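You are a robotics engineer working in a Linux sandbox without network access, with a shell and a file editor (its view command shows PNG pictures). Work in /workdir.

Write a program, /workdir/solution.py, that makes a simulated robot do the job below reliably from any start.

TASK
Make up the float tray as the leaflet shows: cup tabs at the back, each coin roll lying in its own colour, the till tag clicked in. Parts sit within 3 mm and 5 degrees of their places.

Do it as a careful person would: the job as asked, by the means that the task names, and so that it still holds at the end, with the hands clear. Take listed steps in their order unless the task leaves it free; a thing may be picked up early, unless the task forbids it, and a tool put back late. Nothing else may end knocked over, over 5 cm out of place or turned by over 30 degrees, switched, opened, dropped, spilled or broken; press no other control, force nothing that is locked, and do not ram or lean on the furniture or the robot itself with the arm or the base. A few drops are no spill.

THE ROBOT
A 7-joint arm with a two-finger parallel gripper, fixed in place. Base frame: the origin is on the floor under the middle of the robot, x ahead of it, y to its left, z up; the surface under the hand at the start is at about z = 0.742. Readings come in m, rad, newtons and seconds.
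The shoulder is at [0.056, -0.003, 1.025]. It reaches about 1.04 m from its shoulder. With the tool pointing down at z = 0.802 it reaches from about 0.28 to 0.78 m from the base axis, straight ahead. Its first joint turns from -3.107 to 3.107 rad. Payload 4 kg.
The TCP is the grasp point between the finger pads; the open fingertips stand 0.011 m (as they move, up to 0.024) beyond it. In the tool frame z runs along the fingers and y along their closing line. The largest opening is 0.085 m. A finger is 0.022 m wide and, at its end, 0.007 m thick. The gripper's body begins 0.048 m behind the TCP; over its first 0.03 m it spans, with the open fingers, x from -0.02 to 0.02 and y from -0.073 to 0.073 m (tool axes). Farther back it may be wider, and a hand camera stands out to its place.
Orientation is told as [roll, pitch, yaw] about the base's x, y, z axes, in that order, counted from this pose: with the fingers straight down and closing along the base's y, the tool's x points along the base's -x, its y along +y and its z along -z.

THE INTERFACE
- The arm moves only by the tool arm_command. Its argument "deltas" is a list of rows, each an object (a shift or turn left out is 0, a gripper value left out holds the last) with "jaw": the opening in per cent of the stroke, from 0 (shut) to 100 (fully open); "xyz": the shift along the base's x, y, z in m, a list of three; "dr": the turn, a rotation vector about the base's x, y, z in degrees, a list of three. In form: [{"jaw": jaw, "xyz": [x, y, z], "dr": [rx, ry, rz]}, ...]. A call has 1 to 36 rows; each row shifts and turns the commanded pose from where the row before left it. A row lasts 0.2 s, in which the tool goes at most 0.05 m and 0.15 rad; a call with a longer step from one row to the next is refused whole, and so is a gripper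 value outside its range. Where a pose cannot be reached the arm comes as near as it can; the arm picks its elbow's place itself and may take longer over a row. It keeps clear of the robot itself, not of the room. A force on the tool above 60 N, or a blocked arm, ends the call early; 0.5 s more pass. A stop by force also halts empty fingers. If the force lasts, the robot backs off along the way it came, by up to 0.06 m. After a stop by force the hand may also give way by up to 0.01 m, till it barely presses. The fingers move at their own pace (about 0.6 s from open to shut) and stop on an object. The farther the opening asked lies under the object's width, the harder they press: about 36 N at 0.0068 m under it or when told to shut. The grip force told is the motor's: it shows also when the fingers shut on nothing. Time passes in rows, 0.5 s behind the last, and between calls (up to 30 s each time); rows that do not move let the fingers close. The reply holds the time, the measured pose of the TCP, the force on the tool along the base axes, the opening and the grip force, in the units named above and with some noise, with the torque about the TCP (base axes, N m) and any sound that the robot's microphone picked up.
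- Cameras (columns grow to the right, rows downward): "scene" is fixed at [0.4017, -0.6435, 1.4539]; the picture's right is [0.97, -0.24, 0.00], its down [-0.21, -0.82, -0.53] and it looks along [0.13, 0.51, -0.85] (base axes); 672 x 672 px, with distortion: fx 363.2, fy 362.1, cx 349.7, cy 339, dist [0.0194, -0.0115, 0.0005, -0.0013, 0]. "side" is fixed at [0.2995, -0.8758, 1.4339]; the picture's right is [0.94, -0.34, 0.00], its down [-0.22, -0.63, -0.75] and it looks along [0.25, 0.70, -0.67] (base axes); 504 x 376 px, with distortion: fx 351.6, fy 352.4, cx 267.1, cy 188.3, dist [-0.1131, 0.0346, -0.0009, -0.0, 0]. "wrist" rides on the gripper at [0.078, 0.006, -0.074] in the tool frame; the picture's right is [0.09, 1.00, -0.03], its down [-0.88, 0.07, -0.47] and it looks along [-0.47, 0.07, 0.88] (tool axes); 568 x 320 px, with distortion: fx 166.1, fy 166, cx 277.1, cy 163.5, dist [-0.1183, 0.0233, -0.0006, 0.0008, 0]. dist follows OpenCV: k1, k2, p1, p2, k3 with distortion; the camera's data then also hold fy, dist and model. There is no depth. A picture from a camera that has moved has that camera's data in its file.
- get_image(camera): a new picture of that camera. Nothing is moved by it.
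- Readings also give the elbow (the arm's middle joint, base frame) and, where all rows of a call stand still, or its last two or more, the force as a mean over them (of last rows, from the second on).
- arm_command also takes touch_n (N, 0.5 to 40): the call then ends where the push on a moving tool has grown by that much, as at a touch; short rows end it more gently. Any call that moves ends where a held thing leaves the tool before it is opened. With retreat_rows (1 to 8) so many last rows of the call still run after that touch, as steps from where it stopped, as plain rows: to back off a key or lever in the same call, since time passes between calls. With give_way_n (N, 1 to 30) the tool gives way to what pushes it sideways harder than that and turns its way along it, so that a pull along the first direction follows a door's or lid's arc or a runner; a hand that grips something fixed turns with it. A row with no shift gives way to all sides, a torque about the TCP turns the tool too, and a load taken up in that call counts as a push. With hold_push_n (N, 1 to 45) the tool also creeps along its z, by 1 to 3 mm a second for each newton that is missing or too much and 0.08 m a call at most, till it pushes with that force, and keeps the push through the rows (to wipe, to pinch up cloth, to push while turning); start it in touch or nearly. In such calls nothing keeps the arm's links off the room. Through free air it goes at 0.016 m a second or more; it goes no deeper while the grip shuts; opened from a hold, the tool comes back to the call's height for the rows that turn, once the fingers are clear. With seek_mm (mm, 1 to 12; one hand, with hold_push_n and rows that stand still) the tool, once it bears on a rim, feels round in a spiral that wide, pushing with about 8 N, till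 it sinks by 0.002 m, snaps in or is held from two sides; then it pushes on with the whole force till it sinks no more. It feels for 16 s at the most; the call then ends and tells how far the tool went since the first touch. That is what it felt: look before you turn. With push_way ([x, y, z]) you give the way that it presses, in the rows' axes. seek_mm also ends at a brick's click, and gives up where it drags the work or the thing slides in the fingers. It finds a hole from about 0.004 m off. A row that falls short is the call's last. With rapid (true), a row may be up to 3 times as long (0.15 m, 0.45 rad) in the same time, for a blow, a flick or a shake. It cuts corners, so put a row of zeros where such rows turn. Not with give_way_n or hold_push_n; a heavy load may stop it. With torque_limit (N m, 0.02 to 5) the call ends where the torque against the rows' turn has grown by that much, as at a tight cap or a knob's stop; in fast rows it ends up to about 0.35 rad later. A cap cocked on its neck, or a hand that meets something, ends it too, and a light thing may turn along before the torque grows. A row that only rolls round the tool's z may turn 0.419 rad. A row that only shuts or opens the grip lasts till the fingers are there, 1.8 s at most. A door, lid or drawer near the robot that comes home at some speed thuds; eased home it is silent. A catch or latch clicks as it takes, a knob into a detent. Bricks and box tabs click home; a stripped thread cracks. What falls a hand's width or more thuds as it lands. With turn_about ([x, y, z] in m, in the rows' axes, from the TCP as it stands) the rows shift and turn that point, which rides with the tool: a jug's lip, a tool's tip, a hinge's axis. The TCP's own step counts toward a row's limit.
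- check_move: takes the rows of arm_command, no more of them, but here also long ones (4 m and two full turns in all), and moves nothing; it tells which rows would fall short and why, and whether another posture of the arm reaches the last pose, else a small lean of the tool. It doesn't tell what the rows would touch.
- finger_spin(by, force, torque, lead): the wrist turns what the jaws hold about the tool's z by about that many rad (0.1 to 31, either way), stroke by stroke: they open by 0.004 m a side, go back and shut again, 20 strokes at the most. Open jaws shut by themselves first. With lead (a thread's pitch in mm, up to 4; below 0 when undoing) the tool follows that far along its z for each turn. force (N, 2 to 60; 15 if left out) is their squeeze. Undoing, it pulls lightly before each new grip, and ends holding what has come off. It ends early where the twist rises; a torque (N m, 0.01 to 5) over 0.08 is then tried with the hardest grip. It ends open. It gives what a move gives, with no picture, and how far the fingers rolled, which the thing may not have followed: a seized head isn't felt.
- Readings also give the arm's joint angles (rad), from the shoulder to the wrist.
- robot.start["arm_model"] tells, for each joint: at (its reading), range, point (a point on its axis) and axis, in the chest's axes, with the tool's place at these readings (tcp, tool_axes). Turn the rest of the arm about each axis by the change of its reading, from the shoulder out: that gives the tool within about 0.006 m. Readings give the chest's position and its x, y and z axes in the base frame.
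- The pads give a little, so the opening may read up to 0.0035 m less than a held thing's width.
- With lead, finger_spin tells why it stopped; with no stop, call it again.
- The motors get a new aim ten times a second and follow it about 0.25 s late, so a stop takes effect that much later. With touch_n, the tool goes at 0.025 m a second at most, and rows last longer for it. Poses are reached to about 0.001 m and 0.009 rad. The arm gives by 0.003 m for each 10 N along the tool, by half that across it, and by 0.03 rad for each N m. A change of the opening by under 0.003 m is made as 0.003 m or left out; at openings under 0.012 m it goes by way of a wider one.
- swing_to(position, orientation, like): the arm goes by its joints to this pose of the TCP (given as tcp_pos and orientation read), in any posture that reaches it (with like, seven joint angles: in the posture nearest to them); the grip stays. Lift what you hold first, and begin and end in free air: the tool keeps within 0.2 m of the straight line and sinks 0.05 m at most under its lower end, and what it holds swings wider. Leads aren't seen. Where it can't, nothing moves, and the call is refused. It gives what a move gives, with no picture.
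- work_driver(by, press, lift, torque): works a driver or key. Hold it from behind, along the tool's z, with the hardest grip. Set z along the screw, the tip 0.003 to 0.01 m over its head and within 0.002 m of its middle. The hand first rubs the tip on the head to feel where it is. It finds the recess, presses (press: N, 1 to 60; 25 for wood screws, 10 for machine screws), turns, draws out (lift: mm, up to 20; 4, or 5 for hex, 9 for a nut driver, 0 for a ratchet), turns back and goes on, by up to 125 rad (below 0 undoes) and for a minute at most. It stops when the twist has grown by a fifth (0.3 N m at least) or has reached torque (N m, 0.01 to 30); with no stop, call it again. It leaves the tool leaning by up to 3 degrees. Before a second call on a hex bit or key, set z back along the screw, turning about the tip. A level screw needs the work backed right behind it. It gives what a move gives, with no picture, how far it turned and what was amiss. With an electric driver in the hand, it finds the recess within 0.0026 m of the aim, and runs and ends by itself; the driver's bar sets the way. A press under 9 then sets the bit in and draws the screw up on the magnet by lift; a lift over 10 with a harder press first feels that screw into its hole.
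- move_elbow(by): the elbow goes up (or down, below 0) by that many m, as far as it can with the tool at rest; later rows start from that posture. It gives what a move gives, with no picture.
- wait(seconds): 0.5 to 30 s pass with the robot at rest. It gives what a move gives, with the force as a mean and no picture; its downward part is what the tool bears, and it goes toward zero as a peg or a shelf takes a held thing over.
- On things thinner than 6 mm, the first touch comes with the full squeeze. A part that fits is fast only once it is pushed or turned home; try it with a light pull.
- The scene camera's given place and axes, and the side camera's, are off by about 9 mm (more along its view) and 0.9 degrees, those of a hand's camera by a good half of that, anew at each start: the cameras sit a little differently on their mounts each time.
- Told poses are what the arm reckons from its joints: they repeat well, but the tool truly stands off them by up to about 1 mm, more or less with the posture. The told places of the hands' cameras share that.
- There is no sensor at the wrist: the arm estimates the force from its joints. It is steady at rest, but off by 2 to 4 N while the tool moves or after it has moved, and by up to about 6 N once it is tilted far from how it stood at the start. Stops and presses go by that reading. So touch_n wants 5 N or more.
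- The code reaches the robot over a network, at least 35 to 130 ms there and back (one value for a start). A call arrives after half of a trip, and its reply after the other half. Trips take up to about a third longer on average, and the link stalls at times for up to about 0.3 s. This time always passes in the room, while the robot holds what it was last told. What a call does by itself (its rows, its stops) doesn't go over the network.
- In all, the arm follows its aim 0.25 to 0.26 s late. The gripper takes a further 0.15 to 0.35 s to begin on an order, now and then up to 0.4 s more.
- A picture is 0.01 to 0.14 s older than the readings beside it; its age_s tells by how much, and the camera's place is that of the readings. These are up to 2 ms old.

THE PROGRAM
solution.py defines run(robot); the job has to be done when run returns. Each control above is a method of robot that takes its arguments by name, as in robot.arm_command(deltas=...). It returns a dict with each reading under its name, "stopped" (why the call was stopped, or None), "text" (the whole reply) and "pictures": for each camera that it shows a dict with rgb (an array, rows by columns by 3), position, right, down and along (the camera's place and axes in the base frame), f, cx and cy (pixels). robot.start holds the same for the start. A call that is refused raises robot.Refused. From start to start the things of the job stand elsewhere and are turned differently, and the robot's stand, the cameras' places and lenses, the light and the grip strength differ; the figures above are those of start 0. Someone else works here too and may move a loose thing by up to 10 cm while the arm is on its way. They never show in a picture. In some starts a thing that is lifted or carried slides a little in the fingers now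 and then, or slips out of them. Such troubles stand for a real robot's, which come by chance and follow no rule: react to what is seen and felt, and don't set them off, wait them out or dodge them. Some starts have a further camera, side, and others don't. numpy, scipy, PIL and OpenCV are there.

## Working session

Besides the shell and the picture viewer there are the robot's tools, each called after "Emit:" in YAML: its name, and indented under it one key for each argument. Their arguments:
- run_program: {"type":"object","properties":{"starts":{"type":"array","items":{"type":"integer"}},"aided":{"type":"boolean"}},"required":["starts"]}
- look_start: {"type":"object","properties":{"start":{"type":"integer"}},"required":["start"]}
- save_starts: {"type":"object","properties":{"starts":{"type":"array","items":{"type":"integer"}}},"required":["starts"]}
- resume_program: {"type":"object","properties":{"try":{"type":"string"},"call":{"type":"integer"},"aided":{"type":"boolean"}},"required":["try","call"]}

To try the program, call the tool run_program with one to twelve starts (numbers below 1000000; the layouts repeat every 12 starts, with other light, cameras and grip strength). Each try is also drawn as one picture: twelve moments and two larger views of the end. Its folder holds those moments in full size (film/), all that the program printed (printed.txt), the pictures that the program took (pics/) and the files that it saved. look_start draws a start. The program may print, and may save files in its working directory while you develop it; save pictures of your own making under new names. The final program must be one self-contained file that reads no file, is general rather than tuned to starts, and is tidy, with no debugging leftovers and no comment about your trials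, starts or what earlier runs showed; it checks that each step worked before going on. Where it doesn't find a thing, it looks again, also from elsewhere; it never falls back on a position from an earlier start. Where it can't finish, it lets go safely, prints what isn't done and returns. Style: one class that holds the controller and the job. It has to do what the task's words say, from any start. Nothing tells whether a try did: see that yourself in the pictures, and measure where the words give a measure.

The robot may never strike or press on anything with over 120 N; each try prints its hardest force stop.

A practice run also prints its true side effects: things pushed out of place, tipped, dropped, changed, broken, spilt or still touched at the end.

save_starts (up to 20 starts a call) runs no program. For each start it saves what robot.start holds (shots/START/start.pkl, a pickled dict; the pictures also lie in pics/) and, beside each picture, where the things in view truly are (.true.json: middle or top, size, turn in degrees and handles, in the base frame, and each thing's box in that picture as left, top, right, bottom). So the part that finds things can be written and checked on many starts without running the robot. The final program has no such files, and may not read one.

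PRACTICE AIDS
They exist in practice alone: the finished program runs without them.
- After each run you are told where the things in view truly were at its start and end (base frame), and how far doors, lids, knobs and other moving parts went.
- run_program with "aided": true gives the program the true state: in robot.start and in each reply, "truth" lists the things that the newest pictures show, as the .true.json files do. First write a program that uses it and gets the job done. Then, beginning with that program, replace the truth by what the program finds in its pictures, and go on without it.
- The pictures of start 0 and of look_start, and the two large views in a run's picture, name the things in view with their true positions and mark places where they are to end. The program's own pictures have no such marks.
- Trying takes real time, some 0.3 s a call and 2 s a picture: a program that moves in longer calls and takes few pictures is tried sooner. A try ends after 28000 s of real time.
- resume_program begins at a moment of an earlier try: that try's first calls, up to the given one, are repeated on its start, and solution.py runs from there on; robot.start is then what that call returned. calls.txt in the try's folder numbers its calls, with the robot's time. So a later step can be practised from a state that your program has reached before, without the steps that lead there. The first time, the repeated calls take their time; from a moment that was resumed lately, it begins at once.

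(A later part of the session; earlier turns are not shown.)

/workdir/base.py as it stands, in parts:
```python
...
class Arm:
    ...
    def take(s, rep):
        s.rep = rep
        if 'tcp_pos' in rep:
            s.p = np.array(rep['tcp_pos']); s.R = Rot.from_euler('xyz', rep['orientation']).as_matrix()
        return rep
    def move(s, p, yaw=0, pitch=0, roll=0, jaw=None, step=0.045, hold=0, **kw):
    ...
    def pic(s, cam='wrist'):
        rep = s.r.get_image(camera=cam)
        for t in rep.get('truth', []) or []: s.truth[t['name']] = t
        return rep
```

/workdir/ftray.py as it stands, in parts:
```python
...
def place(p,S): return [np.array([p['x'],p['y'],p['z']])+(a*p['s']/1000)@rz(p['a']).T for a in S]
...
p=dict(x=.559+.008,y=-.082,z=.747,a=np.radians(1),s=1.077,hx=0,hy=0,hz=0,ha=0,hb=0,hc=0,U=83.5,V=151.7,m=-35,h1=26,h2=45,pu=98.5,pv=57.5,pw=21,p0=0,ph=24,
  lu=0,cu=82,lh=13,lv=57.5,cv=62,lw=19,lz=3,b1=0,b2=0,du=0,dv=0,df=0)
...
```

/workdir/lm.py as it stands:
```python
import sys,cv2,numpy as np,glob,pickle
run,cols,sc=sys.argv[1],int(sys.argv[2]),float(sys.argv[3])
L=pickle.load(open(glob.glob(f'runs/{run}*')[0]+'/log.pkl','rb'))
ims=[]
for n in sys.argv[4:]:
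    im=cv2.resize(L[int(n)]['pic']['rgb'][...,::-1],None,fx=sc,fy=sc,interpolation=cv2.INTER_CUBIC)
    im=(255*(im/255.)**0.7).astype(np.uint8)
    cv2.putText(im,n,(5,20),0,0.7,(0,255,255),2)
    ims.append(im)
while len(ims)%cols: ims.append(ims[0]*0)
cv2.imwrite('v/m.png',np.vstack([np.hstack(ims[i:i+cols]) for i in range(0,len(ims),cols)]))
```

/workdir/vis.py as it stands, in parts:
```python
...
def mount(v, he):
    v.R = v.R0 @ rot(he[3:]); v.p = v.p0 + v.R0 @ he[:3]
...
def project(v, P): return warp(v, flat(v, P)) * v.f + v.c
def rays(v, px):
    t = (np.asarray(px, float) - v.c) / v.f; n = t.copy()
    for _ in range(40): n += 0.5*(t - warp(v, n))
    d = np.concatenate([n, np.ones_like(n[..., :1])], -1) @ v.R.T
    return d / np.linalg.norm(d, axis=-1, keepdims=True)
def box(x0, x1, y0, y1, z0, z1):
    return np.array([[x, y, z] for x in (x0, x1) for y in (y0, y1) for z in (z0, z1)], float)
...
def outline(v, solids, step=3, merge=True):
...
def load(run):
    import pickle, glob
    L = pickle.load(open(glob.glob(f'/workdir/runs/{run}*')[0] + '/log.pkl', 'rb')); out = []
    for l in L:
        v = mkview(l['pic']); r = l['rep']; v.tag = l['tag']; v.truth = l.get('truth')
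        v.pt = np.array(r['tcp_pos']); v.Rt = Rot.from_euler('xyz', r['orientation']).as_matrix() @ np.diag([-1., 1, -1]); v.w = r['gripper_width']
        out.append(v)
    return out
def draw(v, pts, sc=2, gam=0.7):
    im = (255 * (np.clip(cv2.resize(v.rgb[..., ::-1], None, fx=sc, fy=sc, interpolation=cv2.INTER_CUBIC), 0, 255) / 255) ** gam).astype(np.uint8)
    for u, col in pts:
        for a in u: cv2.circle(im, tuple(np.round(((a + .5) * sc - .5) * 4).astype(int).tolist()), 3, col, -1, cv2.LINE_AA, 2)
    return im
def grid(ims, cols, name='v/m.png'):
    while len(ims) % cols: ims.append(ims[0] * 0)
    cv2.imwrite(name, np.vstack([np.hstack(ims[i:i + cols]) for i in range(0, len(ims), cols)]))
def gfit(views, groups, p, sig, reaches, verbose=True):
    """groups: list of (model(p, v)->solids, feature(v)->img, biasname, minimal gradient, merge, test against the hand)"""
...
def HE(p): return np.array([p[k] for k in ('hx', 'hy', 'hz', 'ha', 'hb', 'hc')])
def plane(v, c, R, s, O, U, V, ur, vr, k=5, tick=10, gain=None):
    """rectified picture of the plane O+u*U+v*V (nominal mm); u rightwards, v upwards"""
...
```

View /workdir/v/m.png

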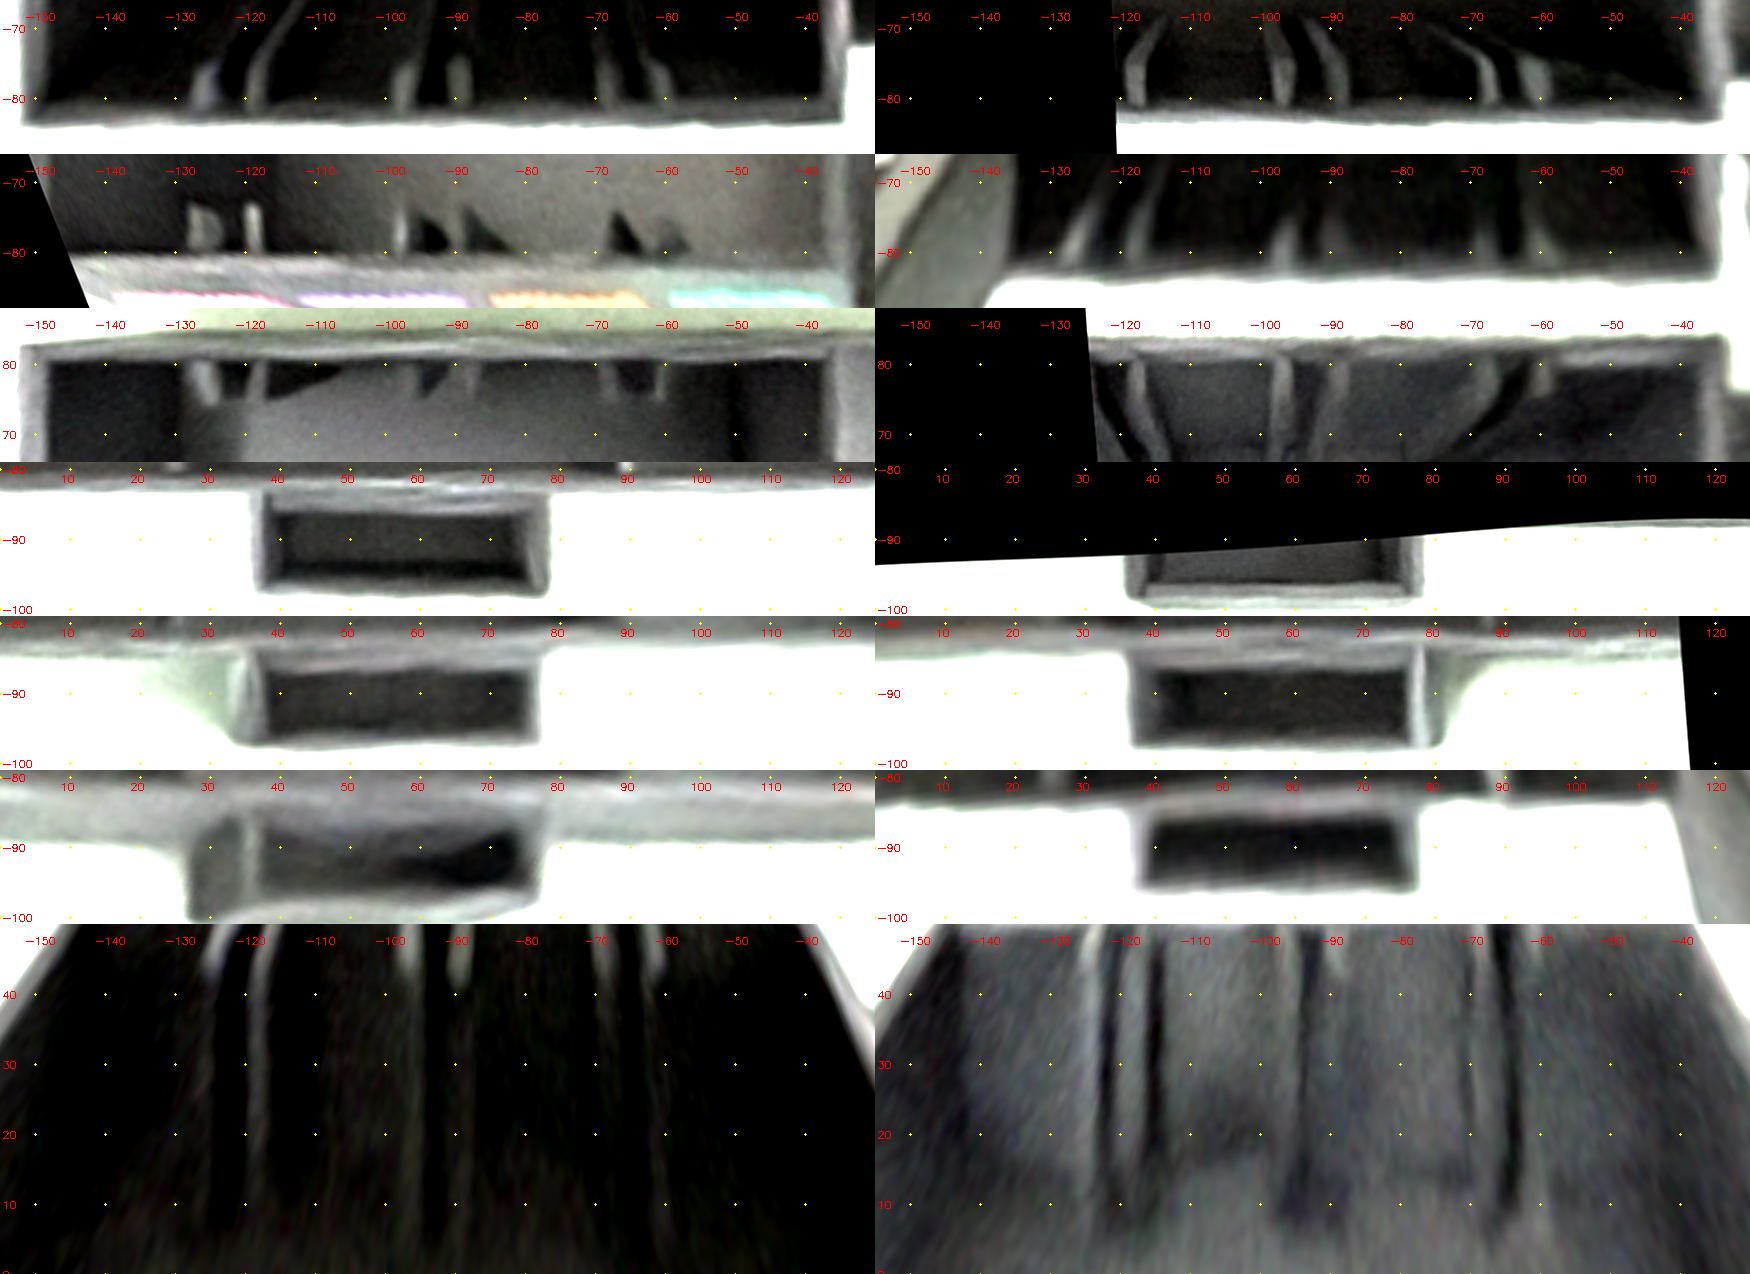

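```bash
cd /workdir
cat > fcup.py <<'EOF'
from ftray import *
A=load('004');p=pickle.load(open('p5.pkl','rb'))
for v in A: mount(v,HE(p))
def rr(a,b,r,z):
    t=np.radians([0,30,60,90]);q=np.stack([a-r+r*np.cos(t),b-r+r*np.sin(t),t*0+z],1)
    return np.concatenate([q*[i,j,1] for i in(-1,1) for j in(-1,1)])
def cup(p,v):
    return place(p,[np.concatenate([rr(p['a0'],p['w0'],p['r'],0),rr(p['a1'],p['w1'],p['r'],p['h'])]),
      np.concatenate([box(p['t0']-p['tt'],p['t0'],-p['tw'],p['tw'],p['h']-1,p['h']-.9),box(p['t1']-p['tt'],p['t1'],-p['tw'],p['tw'],p['th']-.1,p['th'])])])
def red(v): return v.rgb[...,0]-v.rgb[...,1]*1.2
q=dict(p,x=.481,y=.179,a=np.radians(12),a0=36,w0=26,r=5,a1=38.5,w1=28.5,h=34,t0=38.5,t1=38.5,tt=2,tw=18,th=50,b1=0)
W=[A[i] for i in (33,34,35,36,37,10,6,13,14,21)]
q,_=gfit(W,[(cup,red,'b1',8,True,True)],q,dict(x=.01,y=.01,a=.1),[8,5,3])
q,_=gfit(W,[(cup,red,'b1',8,True,True)],q,dict(x=.01,y=.01,a=.1,b1=.5,**{k:3 for k in 'a0 w0 r a1 w1 h t0 t1 tt tw th'.split()}),[5,5,3,2,2])
ims=[]
def crop(v,S,sc=3,w=110,h=80):
    u=outline(v,S,5)[4];im=draw(v,[(u,(0,255,0))],sc);c=(project(v,np.concatenate(S).mean(0))*sc).astype(int)
    im=cv2.copyMakeBorder(im,500,500,500,500,0);return im[c[1]+500-h*sc:c[1]+500+h*sc,c[0]+500-w*sc:c[0]+500+w*sc]
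for v in W[:5:2]: ims.append(crop(v,cup(q,v),w=90))
for i in (29,30,31): ims.append(crop(A[i],[box(.63,.631,-.33,-.331,.77,.771)],w=90))
grid(ims,3)
EOF
python3 fcup.py; cp v/m.png v/a.png; python3 lm.py 004 3 1.1 25 29 30 31 38 39
```

```text
n 516 med [2.44 1.16 0.46 0.5  1.34 0.33 0.46 0.56]
x=0.4811(0.0001) y=0.1802(0.0001) a=0.1956(0.0036)
n 601 med [0.12 0.33 0.24 0.24 0.19 0.17 0.21 0.32]
x=0.4813(0.0001) y=0.1796(0.0001) a=0.2011(0.0023) b1=-0.40(0.24) a0=36.21(0.30) w0=25.62(0.23) r=4.40(0.37) a1=38.42(0.19) w1=28.42(0.16) h=31.47(0.19) t0=38.66(0.74) t1=38.44(0.32) tt=4.43(0.66) tw=19.28(0.39) th=49.44(0.55)
```

View /workdir/v/a.png

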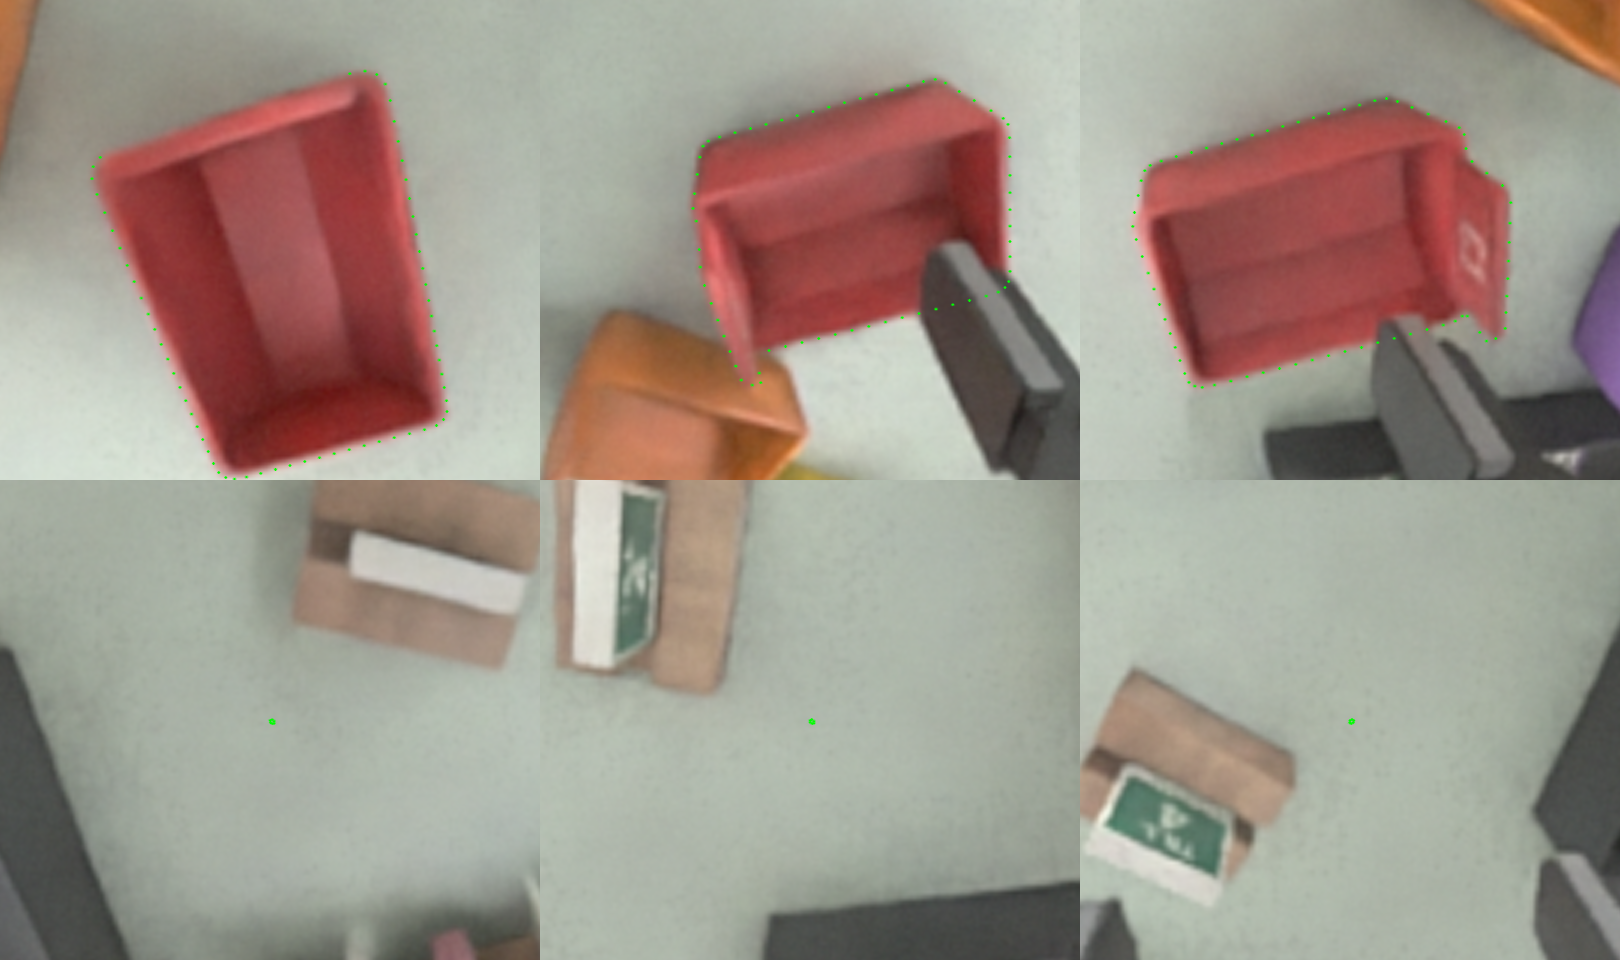

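View /workdir/v/m.png

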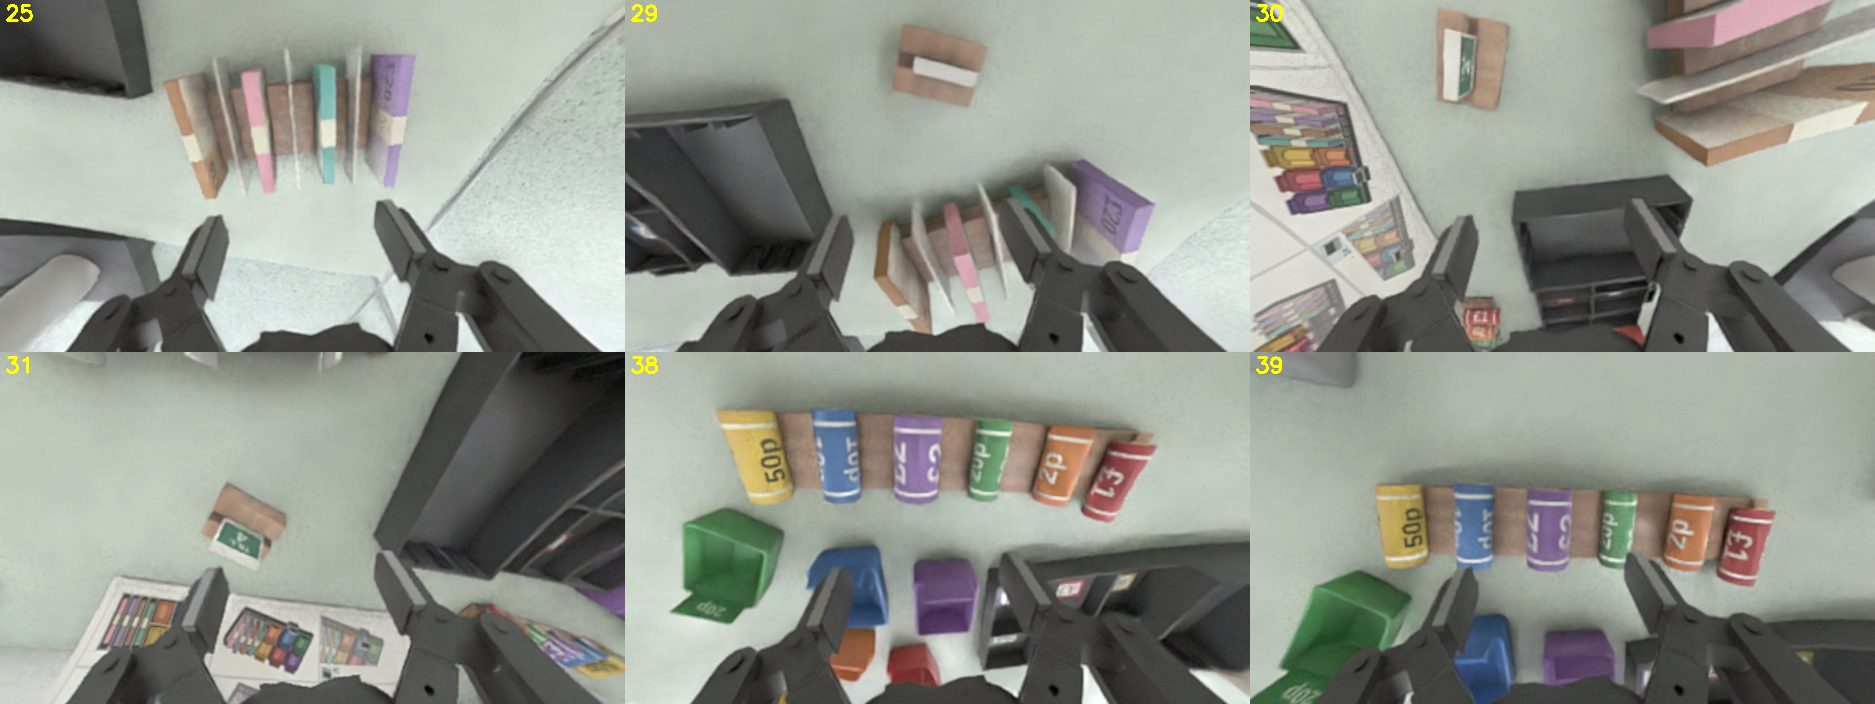

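```bash
cd /workdir && cat > fx.py <<'EOF'
from fcup import *
cq=np.array([q[k] for k in 'xyz']);Rq=rz(q['a']);s=p['s']
ims=[plane(A[i],cq,Rq,s,(-36,0,0),(0,1,0),(0,0,1),(-35,35),(-5,45),6,gain=(0,200)) for i in(36,)]
ims+=[plane(A[33],cq,Rq,s,(0,0,z),(0,1,0),(1,0,0),(-35,35),(-5,45),6,gain=(0,220)) for z in(2,50)]
def tri(obs):
    M=np.zeros((3,3));b=np.zeros(3)
    for v,px in obs:
        d=rays(v,px);Q=np.eye(3)-np.outer(d,d);M+=Q;b+=Q@v.p
    return np.linalg.solve(M,b)
t=tri([(A[29],np.array([945-625,70])/1.1),(A[30],np.array([1451-1250,63])/1.1),(A[31],np.array([232,560-352])/1.1)]);print(t,(t[2]-p['z'])/s)
def wood(v): return v.rgb[...,0]-v.rgb[...,1]
def green(v): return -v.rgb[...,0]
def hold(p,v): return place(p,[box(-p['a0'],p['a0'],-p['w0'],p['w0'],0,p['h'])])
def lab(p,v): return place(p,[box(-p['t'],-p['t']+.01,-p['lw'],p['lw'],p['l0'],p['l1'])]) if v is not A[29] else []
def top(p,v): return place(p,[box(-p['t'],p['t'],-p['tw'],p['tw'],p['th']-.01,p['th'])])
r=dict(p,x=t[0],y=t[1],a=np.radians(-15),a0=18,w0=22,h=14,t=3,lw=14,l0=22,l1=42,tw=16,th=(t[2]-p['z'])/s*1000,b1=0)
r['l1']=r['th']-2;r['l0']=r['th']-22
W=[A[i] for i in(29,30,31,19,9,16)]
GG=[(hold,wood,'b1',3,True,True),(lab,green,'b1',15,True,True),(top,lambda v:v.rgb[...,2],'b1',8,True,True)]
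r,_=gfit(W,GG,r,dict(x=.01,y=.01,a=.1,**{k:3 for k in 'a0 w0 h t lw l0 l1 tw th'.split()}),[6,5,3,2,2])
c=np.array([r[k] for k in 'xyz']);R=rz(r['a'])
ims+=[plane(A[31],c,R,s,(-3,0,0),(0,-1,0),(0,0,1),(-35,35),(0,50),6)]
ims+=[plane(A[29],c,R,s,(0,0,r['h']),(0,-1,0),(1,0,0),(-35,35),(-25,25),6)]
# rack
c=np.array([.4705,-.4395,p['z']]);R=rz(np.radians(14))
ims+=[plane(A[29],c,R,s,(0,-70,0),(1,0,0),(0,0,1),(25,95),(5,55),6)]
ims+=[plane(A[29],c,R,s,(0,70,0),(1,0,0),(0,0,1),(25,95),(5,55),6)]
ims+=[plane(A[29],c,R,s,(50,0,0),(0,1,0),(0,0,1),(-35,35),(-5,45),6)]
grid(ims,4,'v/a.png')
ims=[plane(A[i],c,R,s,(0,0,z),(0,-1,0),(1,0,0),(-140,140),(-95,95),3,tick=20) for i,z in((25,54),(27,54))]
cv2.imwrite('v/a.png',np.vstack([cv2.imread('v/a.png'),np.hstack(ims)]))
ims=[plane(A[i],A[i].pt,A[i].Rt,1,(11,0,0),(0,1,0),(0,0,1),(-10,60),(-40,30),6,gain=(0,160)) for i in(1,3,4,5)]
cv2.imwrite('v/a.png',np.vstack([cv2.imread('v/a.png'),np.hstack(ims)]))
EOF
python3 fx.py | tail -3
```

```text
[ 0.67230235 -0.37916573  0.80910572] 0.05819010839908281
n 280 med [0.25 0.29 0.31 0.11 0.2  0.33 0.23 0.6  0.55 0.2 ]
x=0.6717(0.0001) y=-0.3786(0.0002) a=-0.3068(0.0049) a0=21.67(0.12) w0=22.97(0.68) h=21.85(0.50) t=4.27(0.08) lw=15.85(0.21) l0=29.58(0.68) l1=54.64(0.37) tw=18.00(0.21) th=55.30(0.30)
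```

View /workdir/v/a.png

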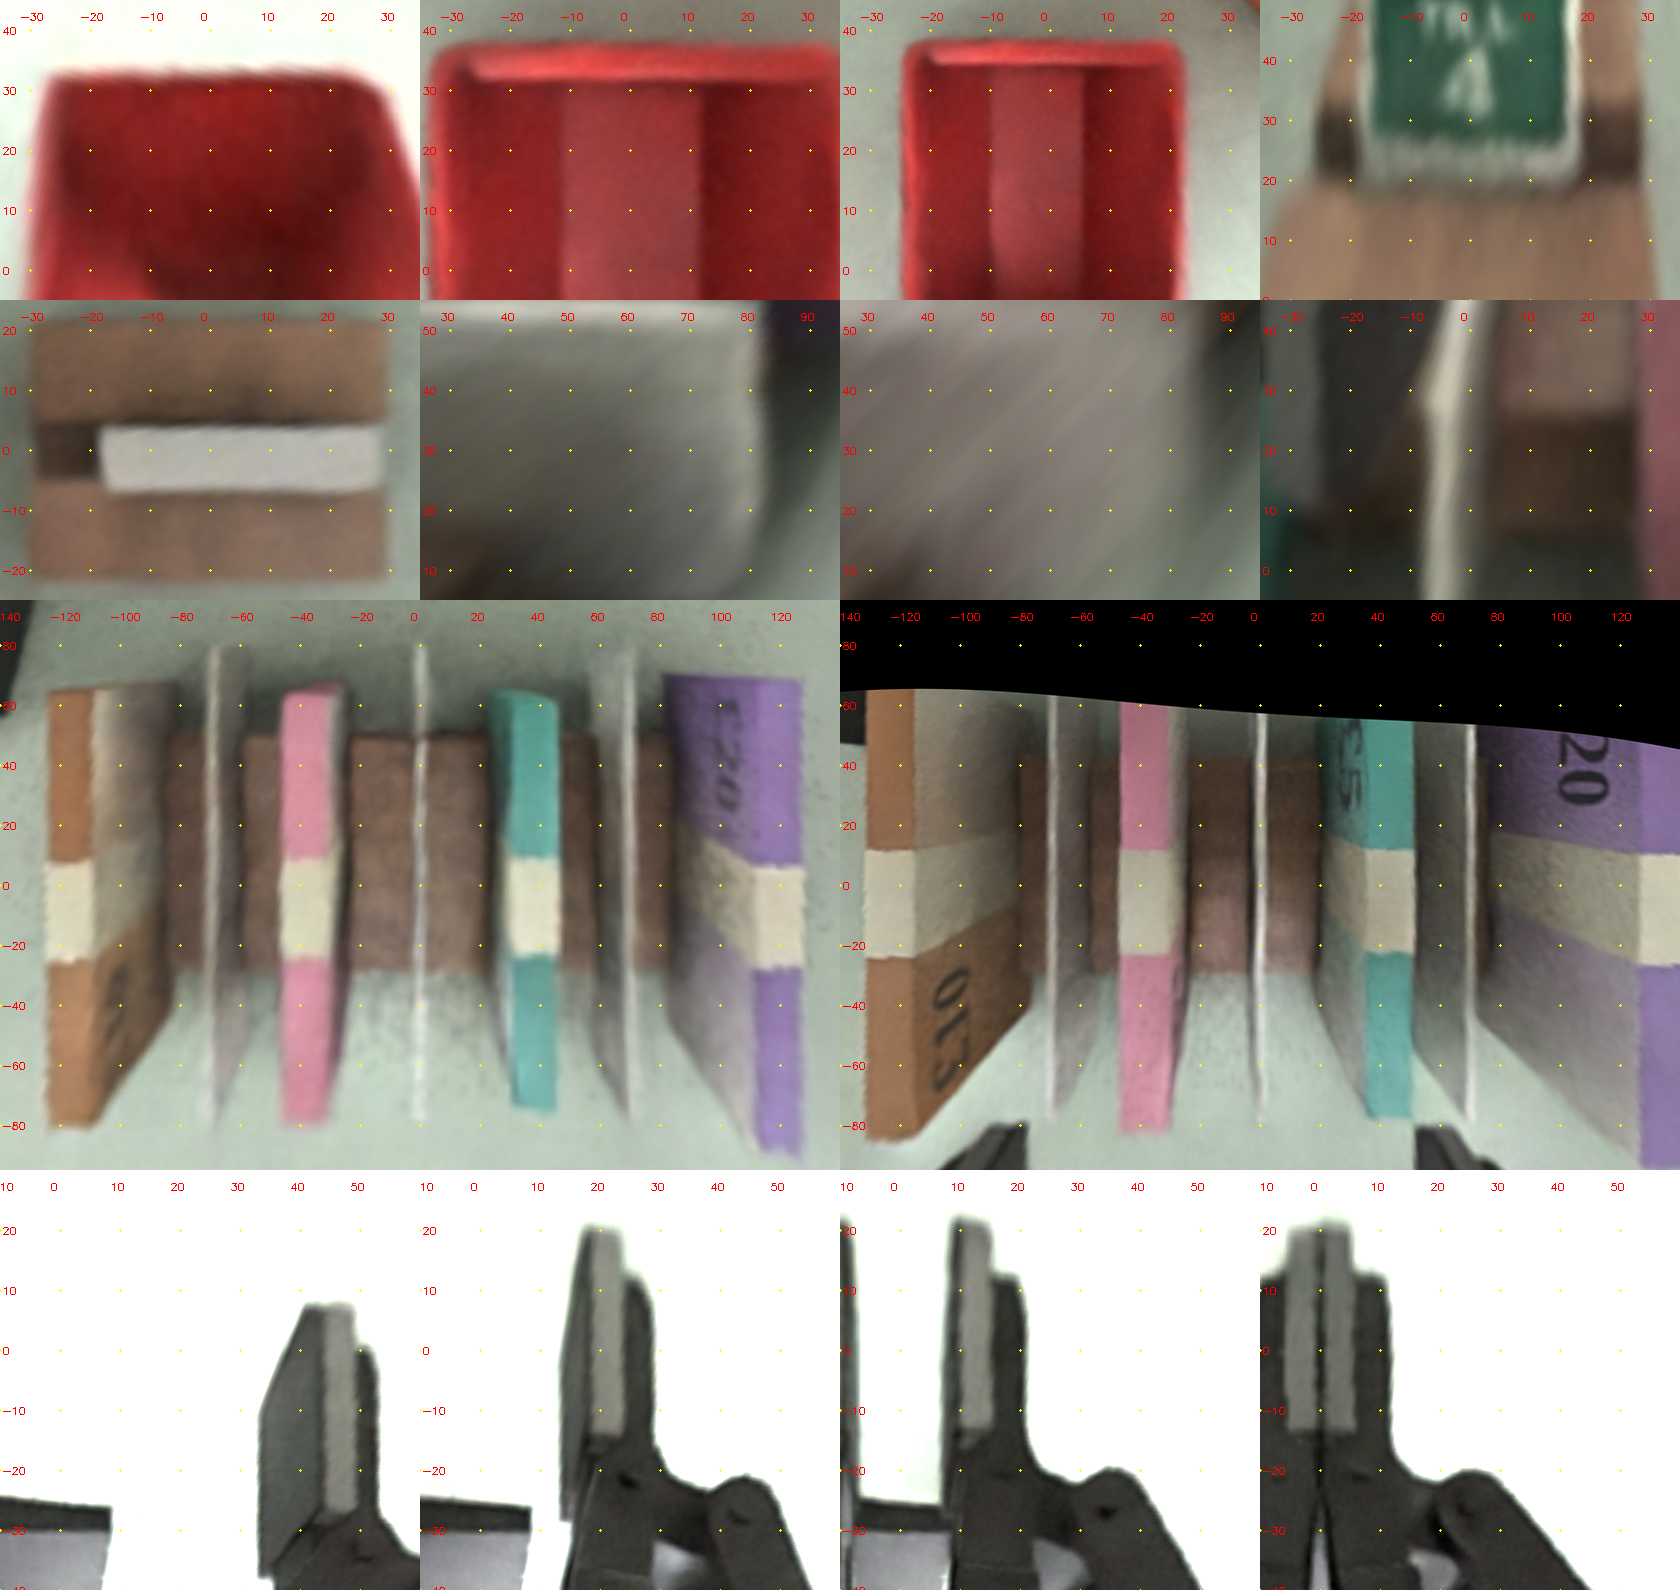

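```bash
cd /workdir
cat base.py > solution.py; cat >> solution.py <<'EOF'
def run(robot):
    a = Arm(robot)
    T = a.truth
    tr = T['float tray']; c = np.array(tr['centre']); z0 = 0.742
    log = []
    def shot(tag, p, *ar, **kw):
        r = a.move(p, *ar, hold=1, **kw)
        q = a.pic()
        print(len(log), tag, 'target', np.round(p, 4), ar, 'got', r['tcp_pos'], r['orientation'], r['joint angles'], r['gripper_width'], r['t'])
        log.append(dict(tag=tag, rep={k: v for k, v in r.items() if k != 'pictures'}, pic=q['pictures']['wrist'], truth=q['truth']))
    r = a.take(robot.swing_to(position=[0.5, -0.05, 1.03], orientation=[0, 0, np.pi], like=[0, 0.4, 0, 1.5, 0, 1.2, 0]))
    a.cp = np.array([0.5, -0.05, 1.03]); a.cR = Rot.from_euler('z', np.pi).as_matrix()
    shot('survey', [0.55, -0.05, 1.0], 180, 22)
    shot('survey', [0.50, -0.40, 0.95], 180, 15)
    shot('survey', [0.62, 0.20, 0.95], 180, 20)
    shot('survey', [0.46, 0.30, 0.95], 180, 10)
    if abs(c[1] + 0.121) < 0.002 or abs(c[1] + 0.038) < 0.002:
        def pr(tag, r): print(tag, np.round((np.array(r['tcp_pos']) - a.cp) * 1000, 1), r['orientation'], r['contact_force'], r['gripper_width'], r['grip_force'], r['t'])
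        for p, yaw in (([0.5, 0.0, 0.9], 180), ([0.6, -0.1, 0.88], 90), ([0.45, -0.3, 0.9], 180)):
            pr('move', a.move(p, yaw))
            for i in range(3): pr('hold', a.move(p, yaw))
            pr('wait', robot.wait(seconds=1))
            for d in ([.0003, 0, 0], [0, .0003, 0], [0, -.001, 0], [0, 0, -.02], [0, 0, -.02], [0, 0, .04]):
                p = np.add(p, d); pr(str(d), a.move(p, yaw, step=.004, touch_n=6))
        for j in (30, 20, 15, 12, 8, 0, 8, 15, 17, 20):
            pr(f'jaw{j}', robot.arm_command(deltas=[dict(jaw=j)]))
    pickle.dump(log, open('log.pkl', 'wb'))
EOF
```

```text
(no output)
```

Emit:
run_program:
  starts: [24,3,53]
  aided: true

```text
start 24: the program ran to its end; ended at 76 s after 52 calls; force stops 0; side effects: none; picture: runs/006_start24/film.png
truly, at the start (base frame, m): float tray middle [0.55, -0.121, 0.765], turned -111.0 degrees; two pound coin cup middle [0.704, 0.3, 0.767], turned 92.0 degrees; two pound coin roll middle [0.773, 0.026, 0.765], turned -100.0 degrees; one pound coin cup middle [0.485, 0.114, 0.767], turned -83.0 degrees; one pound coin roll middle [0.765, -0.021, 0.762], turned -100.0 degrees; fifty pence coin cup middle [0.677, 0.089, 0.767], turned 86.0 degrees; fifty pence coin roll middle [0.805, 0.215, 0.764], turned 80.0 degrees; twenty pence coin cup middle [0.691, 0.171, 0.767], turned -91.0 degrees; twenty pence coin roll middle [0.781, 0.074, 0.761], turned 80.0 degrees; ten pence coin cup middle [0.47, 0.209, 0.767], turned -71.0 degrees; ten pence coin roll middle [0.797, 0.168, 0.762], turned -100.0 degrees; two pence coin cup middle [0.531, 0.343, 0.767], turned -113.0 degrees; two pence coin roll middle [0.789, 0.12, 0.763], turned -100.0 degrees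; five pound note bundle middle [0.425, -0.487, 0.783], turned -11.0 degrees; ten pound note bundle middle [0.452, -0.346, 0.785], turned -11.0 degrees; twenty pound note bundle middle [0.412, -0.557, 0.787], turned -11.0 degrees
truly, at the end (base frame, m): float tray middle [0.55, -0.121, 0.765], turned -111.0 degrees; two pound coin cup middle [0.704, 0.3, 0.767], turned 92.0 degrees; two pound coin roll middle [0.773, 0.026, 0.765], turned -100.0 degrees; one pound coin cup middle [0.485, 0.114, 0.767], turned -83.0 degrees; one pound coin roll middle [0.765, -0.021, 0.762], turned -100.0 degrees; fifty pence coin cup middle [0.677, 0.089, 0.767], turned 86.0 degrees; fifty pence coin roll middle [0.805, 0.215, 0.764], turned 80.0 degrees; twenty pence coin cup middle [0.691, 0.171, 0.767], turned -91.0 degrees; twenty pence coin roll middle [0.781, 0.074, 0.761], turned 80.0 degrees; ten pence coin cup middle [0.47, 0.209, 0.767], turned -71.0 degrees; ten pence coin roll middle [0.797, 0.168, 0.762], turned -100.0 degrees; two pence coin cup middle [0.531, 0.343, 0.767], turned -113.0 degrees; two pence coin roll middle [0.789, 0.12, 0.763], turned -100.0 degrees; five pound note bundle middle [0.425, -0.487, 0.783], turned -11.0 degrees; ten pound note bundle middle [0.452, -0.346, 0.785], turned -11.0 degrees; twenty pound note bundle middle [0.412, -0.557, 0.787], turned -11.0 degrees
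571] [2.1, -1.7, 0.7] 0.0851 0.0 36.9
hold [ 0.5 -0.2 -0.3] [0.002, -0.002, 1.571] [2.2, -1.5, 0.6] 0.0851 0.0 37.6
hold [ 0.5 -0.2 -0.4] [0.002, -0.002, 1.571] [2.1, -1.4, 0.7] 0.0851 0.1 38.4
wait [ 0.5 -0.2 -0.4] [0.002, -0.002, 1.571] [1.9, -1.6, 0.7] 0.0851 0.0 39.9
[0.0003, 0, 0] [ 0.2 -0.2 -0.4] [0.002, -0.002, 1.571] [2.1, -1.8, 0.6] 0.0851 0.0 40.7
[0, 0.0003, 0] [ 0.2 -0.5 -0.4] [0.002, -0.002, 1.571] [2.0, -1.6, 0.7] 0.0851 0.0 41.5
[0, -0.001, 0] [ 0.  -1.1 -0.5] [0.002, -0.002, 1.571] [2.2, -1.0, 0.4] 0.0851 0.1 42.2
[0, 0, -0.02] [-0.6 -0.8 -0.9] [0.003, -0.002, 1.571] [2.4, -0.5, 2.2] 0.0851 0.1 44.0
[0, 0, -0.02] [-0.7 -0.4 -0.8] [0.003, -0.003, 1.571] [1.4, -0.5, 1.2] 0.0851 0.1 45.7
[0, 0, 0.04] [ 0.1  0.1 -0.4] [0.002, -0.002, 1.571] [1.6, 0.1, -2.2] 0.0851 0.1 48.5
move [ 0.3 -0.4 -0.2] [0.001, 0.003, -3.137] [3.0, 0.1, -0.7] 0.0851 0.0 51.4
hold [ 0.2 -0.3 -0.1] [0.004, 0.002, -3.138] [2.7, 0.6, -0.6] 0.0851 0.1 52.2
hold [ 0.2 -0.3 -0.1] [0.004, 0.002, -3.138] [2.6, 0.3, -0.5] 0.0851 0.2 53.0
hold [ 0.2 -0.3 -0.1] [0.004, 0.002, -3.138] [2.5, 0.7, -0.7] 0.0851 0.1 53.7
wait [ 0.2 -0.3 -0.1] [0.004, 0.002, -3.138] [2.5, 0.4, -0.7] 0.0851 0.0 55.2
[0.0003, 0, 0] [-0.1 -0.3 -0.1] [0.004, 0.002, -3.138] [2.6, 0.4, -0.6] 0.0851 0.0 56.0
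[0, 0.0003, 0] [-0.1 -0.6 -0.1] [0.004, 0.002, -3.138] [2.4, 0.5, -0.6] 0.0851 0.0 56.8
[0, -0.001, 0] [-0.1  0.4 -0.1] [0.004, 0.002, -3.138] [2.6, 0.3, -0.6] 0.0851 0.1 57.5
[0, 0, -0.02] [ 0.3 -0.1 -0.3] [0.004, 0.0, -3.138] [2.1, -1.1, 1.9] 0.0851 0.0 59.3
[0, 0, -0.02] [-0.  -0.1 -0.6] [0.002, 0.0, -3.138] [1.2, 0.4, 1.2] 0.0851 0.1 61.0
[0, 0, 0.04] [ 0.6 -0.4  0.2] [0.004, 0.002, -3.138] [1.3, -0.3, -0.7] 0.0851 0.0 63.8
jaw30 [ 0.6 -0.5  0.1] [0.004, 0.002, -3.138] [1.3, -0.3, -0.8] 0.026 0.0 65.1
jaw20 [ 0.7 -0.5  0.1] [0.004, 0.002, -3.138] [1.3, -0.4, -0.6] 0.0168 0.0 66.3
jaw15 [ 0.6 -0.5  0.1] [0.004, 0.002, -3.138] [1.3, -0.6, -0.7] 0.0129 0.0 67.3
jaw12 [ 0.6 -0.4  0.1] [0.004, 0.002, -3.138] [1.0, -0.3, -0.4] 0.0095 0.0 68.5
jaw8 [ 0.6 -0.5  0.1] [0.004, 0.002, -3.138] [1.1, -0.2, -0.6] 0.0056 0.0 70.0
jaw0 [ 0.6 -0.4  0.1] [0.004, 0.002, -3.138] [1.3, -0.5, -0.7] 0.0 53.2 71.2
jaw8 [ 0.6 -0.5  0.1] [0.004, 0.002, -3.138] [1.4, -0.4, -0.7] 0.0059 0.0 72.7
jaw15 [ 0.6 -0.4  0.1] [0.004, 0.002, -3.138] [1.3, -0.2, -0.5] 0.0129 0.1 73.8
jaw17 [ 0.7 -0.4  0.1] [0.004, 0.002, -3.138] [1.4, -0.5, -0.7] 0.0129 0.1 74.6
jaw20 [ 0.6 -0.4  0.1] [0.004, 0.002, -3.138] [1.5, -0.4, -0.7] 0.0168 0.1 75.7

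start 3: the program ran to its end; ended at 20 s after 9 calls; force stops 0; side effects: none; picture: runs/006_start3/film.png
truly, at the start (base frame, m): float tray middle [0.566, 0.005, 0.774], turned -86.0 degrees; two pound coin cup middle [0.68, 0.433, 0.776], turned 65.0 degrees; two pound coin roll middle [0.714, 0.243, 0.774], turned -83.0 degrees; one pound coin cup middle [0.45, 0.307, 0.776], turned 104.0 degrees; one pound coin roll middle [0.73, 0.104, 0.77], turned -83.0 degrees; fifty pence coin cup middle [0.587, 0.313, 0.776], turned 77.0 degrees; fifty pence coin roll middle [0.703, 0.336, 0.773], turned -83.0 degrees; twenty pence coin cup middle [0.394, 0.396, 0.776], turned -111.0 degrees; twenty pence coin roll middle [0.719, 0.197, 0.769], turned -84.0 degrees; ten pence coin cup middle [0.613, 0.221, 0.776], turned -85.0 degrees; ten pence coin roll middle [0.708, 0.29, 0.771], turned -83.0 degrees; two pence coin cup middle [0.485, 0.226, 0.776], turned 107.0 degrees; two pence coin roll middle [0.724, 0.15, 0.772], turned -83.0 degrees; five pound note bundle middle [0.474, -0.365, 0.793], turned 0.0 degrees; ten pound note bundle middle [0.474, -0.215, 0.795], turned 0.0 degrees; twenty pound note bundle middle [0.474, -0.44, 0.797], turned 0.0 degrees
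truly, at the end (base frame, m): float tray middle [0.566, 0.005, 0.774], turned -86.0 degrees; two pound coin cup middle [0.68, 0.433, 0.776], turned 65.0 degrees; two pound coin roll middle [0.714, 0.243, 0.774], turned -83.0 degrees; one pound coin cup middle [0.45, 0.307, 0.776], turned 104.0 degrees; one pound coin roll middle [0.73, 0.104, 0.77], turned -83.0 degrees; fifty pence coin cup middle [0.587, 0.313, 0.776], turned 77.0 degrees; fifty pence coin roll middle [0.703, 0.336, 0.773], turned -83.0 degrees; twenty pence coin cup middle [0.394, 0.396, 0.776], turned -111.0 degrees; twenty pence coin roll middle [0.719, 0.197, 0.769], turned -84.0 degrees; ten pence coin cup middle [0.613, 0.221, 0.776], turned -85.0 degrees; ten pence coin roll middle [0.708, 0.29, 0.771], turned -83.0 degrees; two pence coin cup middle [0.485, 0.226, 0.776], turned 107.0 degrees; two pence coin roll middle [0.724, 0.15, 0.772], turned -83.0 degrees; five pound note bundle middle [0.474, -0.365, 0.793], turned 0.0 degrees; ten pound note bundle middle [0.474, -0.215, 0.795], turned 0.0 degrees; twenty pound note bundle middle [0.474, -0.44, 0.797], turned 0.0 degrees
0 survey target [ 0.55 -0.05  1.  ] (180, 22) got [0.5497, -0.0497, 0.9999] [0.0, 0.386, -3.138] [-0.157, 0.237, -0.026, 1.819, -0.068, 0.703, 0.18] 0.0853 9.7
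1 survey target [ 0.5  -0.4   0.95] (180, 15) got [0.4999, -0.3996, 0.9491] [0.002, 0.267, -3.14] [-0.827, 0.621, 0.024, 1.337, -0.25, 1.018, 0.962] 0.0853 13.1
2 survey target [0.62 0.2  0.95] (180, 20) got [0.62, 0.1998, 0.9501] [0.0, 0.349, 3.141] [0.494, 0.541, 0.131, 1.51, 0.093, 0.773, -0.45] 0.0853 17.7
3 survey target [0.46 0.3  0.95] (180, 10) got [0.4597, 0.2999, 0.9496] [-0.002, 0.178, 3.138] [0.803, 0.443, 0.131, 1.63, 0.07, 0.934, -0.728] 0.0853 19.7

start 53: the program ran to its end; ended at 18 s after 9 calls; force stops 0; side effects: none; picture: runs/006_start53/film.png
truly, at the start (base frame, m): float tray middle [0.559, -0.082, 0.771], turned -89.0 degrees; two pound coin cup middle [0.637, 0.134, 0.773], turned -93.0 degrees; two pound coin roll middle [0.783, 0.148, 0.77], turned 83.0 degrees; one pound coin cup middle [0.481, 0.179, 0.773], turned -78.0 degrees; one pound coin roll middle [0.753, -0.008, 0.767], turned -98.0 degrees; fifty pence coin cup middle [0.486, 0.373, 0.773], turned 51.0 degrees; fifty pence coin roll middle [0.795, 0.253, 0.769], turned 83.0 degrees; twenty pence coin cup middle [0.709, 0.322, 0.773], turned 55.0 degrees; twenty pence coin roll middle [0.777, 0.098, 0.766], turned 83.0 degrees; ten pence coin cup middle [0.662, 0.222, 0.773], turned -92.0 degrees; ten pence coin roll middle [0.789, 0.201, 0.768], turned -99.0 degrees; two pence coin cup middle [0.543, 0.265, 0.773], turned -120.0 degrees; two pence coin roll middle [0.77, 0.043, 0.769], turned 83.0 degrees; five pound note bundle middle [0.479, -0.476, 0.79], turned 14.0 degrees; ten pound note bundle middle [0.443, -0.33, 0.792], turned 14.0 degrees; twenty pound note bundle middle [0.498, -0.549, 0.794], turned 14.0 degrees
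truly, at the end (base frame, m): float tray middle [0.559, -0.082, 0.771], turned -89.0 degrees; two pound coin cup middle [0.637, 0.134, 0.773], turned -93.0 degrees; two pound coin roll middle [0.783, 0.148, 0.77], turned 83.0 degrees; one pound coin cup middle [0.481, 0.179, 0.773], turned -78.0 degrees; one pound coin roll middle [0.753, -0.008, 0.767], turned -98.0 degrees; fifty pence coin cup middle [0.486, 0.373, 0.773], turned 51.0 degrees; fifty pence coin roll middle [0.795, 0.253, 0.769], turned 83.0 degrees; twenty pence coin cup middle [0.709, 0.322, 0.773], turned 55.0 degrees; twenty pence coin roll middle [0.777, 0.098, 0.766], turned 83.0 degrees; ten pence coin cup middle [0.662, 0.222, 0.773], turned -92.0 degrees; ten pence coin roll middle [0.789, 0.201, 0.768], turned -99.0 degrees; two pence coin cup middle [0.543, 0.265, 0.773], turned -120.0 degrees; two pence coin roll middle [0.77, 0.043, 0.769], turned 83.0 degrees; five pound note bundle middle [0.479, -0.476, 0.79], turned 14.0 degrees; ten pound note bundle middle [0.443, -0.33, 0.792], turned 14.0 degrees; twenty pound note bundle middle [0.498, -0.549, 0.794], turned 14.0 degrees
0 survey target [ 0.55 -0.05  1.  ] (180, 22) got [0.5502, -0.0502, 1.0] [0.002, 0.38, -3.14] [-0.141, 0.241, -0.005, 1.813, -0.075, 0.71, 0.185] 0.0852 9.5
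1 survey target [ 0.5  -0.4   0.95] (180, 15) got [0.4992, -0.4007, 0.9499] [0.0, 0.262, -3.138] [-0.819, 0.625, 0.044, 1.326, -0.26, 1.03, 0.97] 0.0852 12.1
2 survey target [0.62 0.2  0.95] (180, 20) got [0.62, 0.2006, 0.9494] [0.002, 0.351, 3.138] [0.51, 0.541, 0.147, 1.511, 0.086, 0.771, -0.45] 0.0852 15.8
3 survey target [0.46 0.3  0.95] (180, 10) got [0.4599, 0.2999, 0.9498] [0.003, 0.175, -3.14] [0.789, 0.445, 0.112, 1.623, 0.08, 0.942, -0.733] 0.0852 17.6
```

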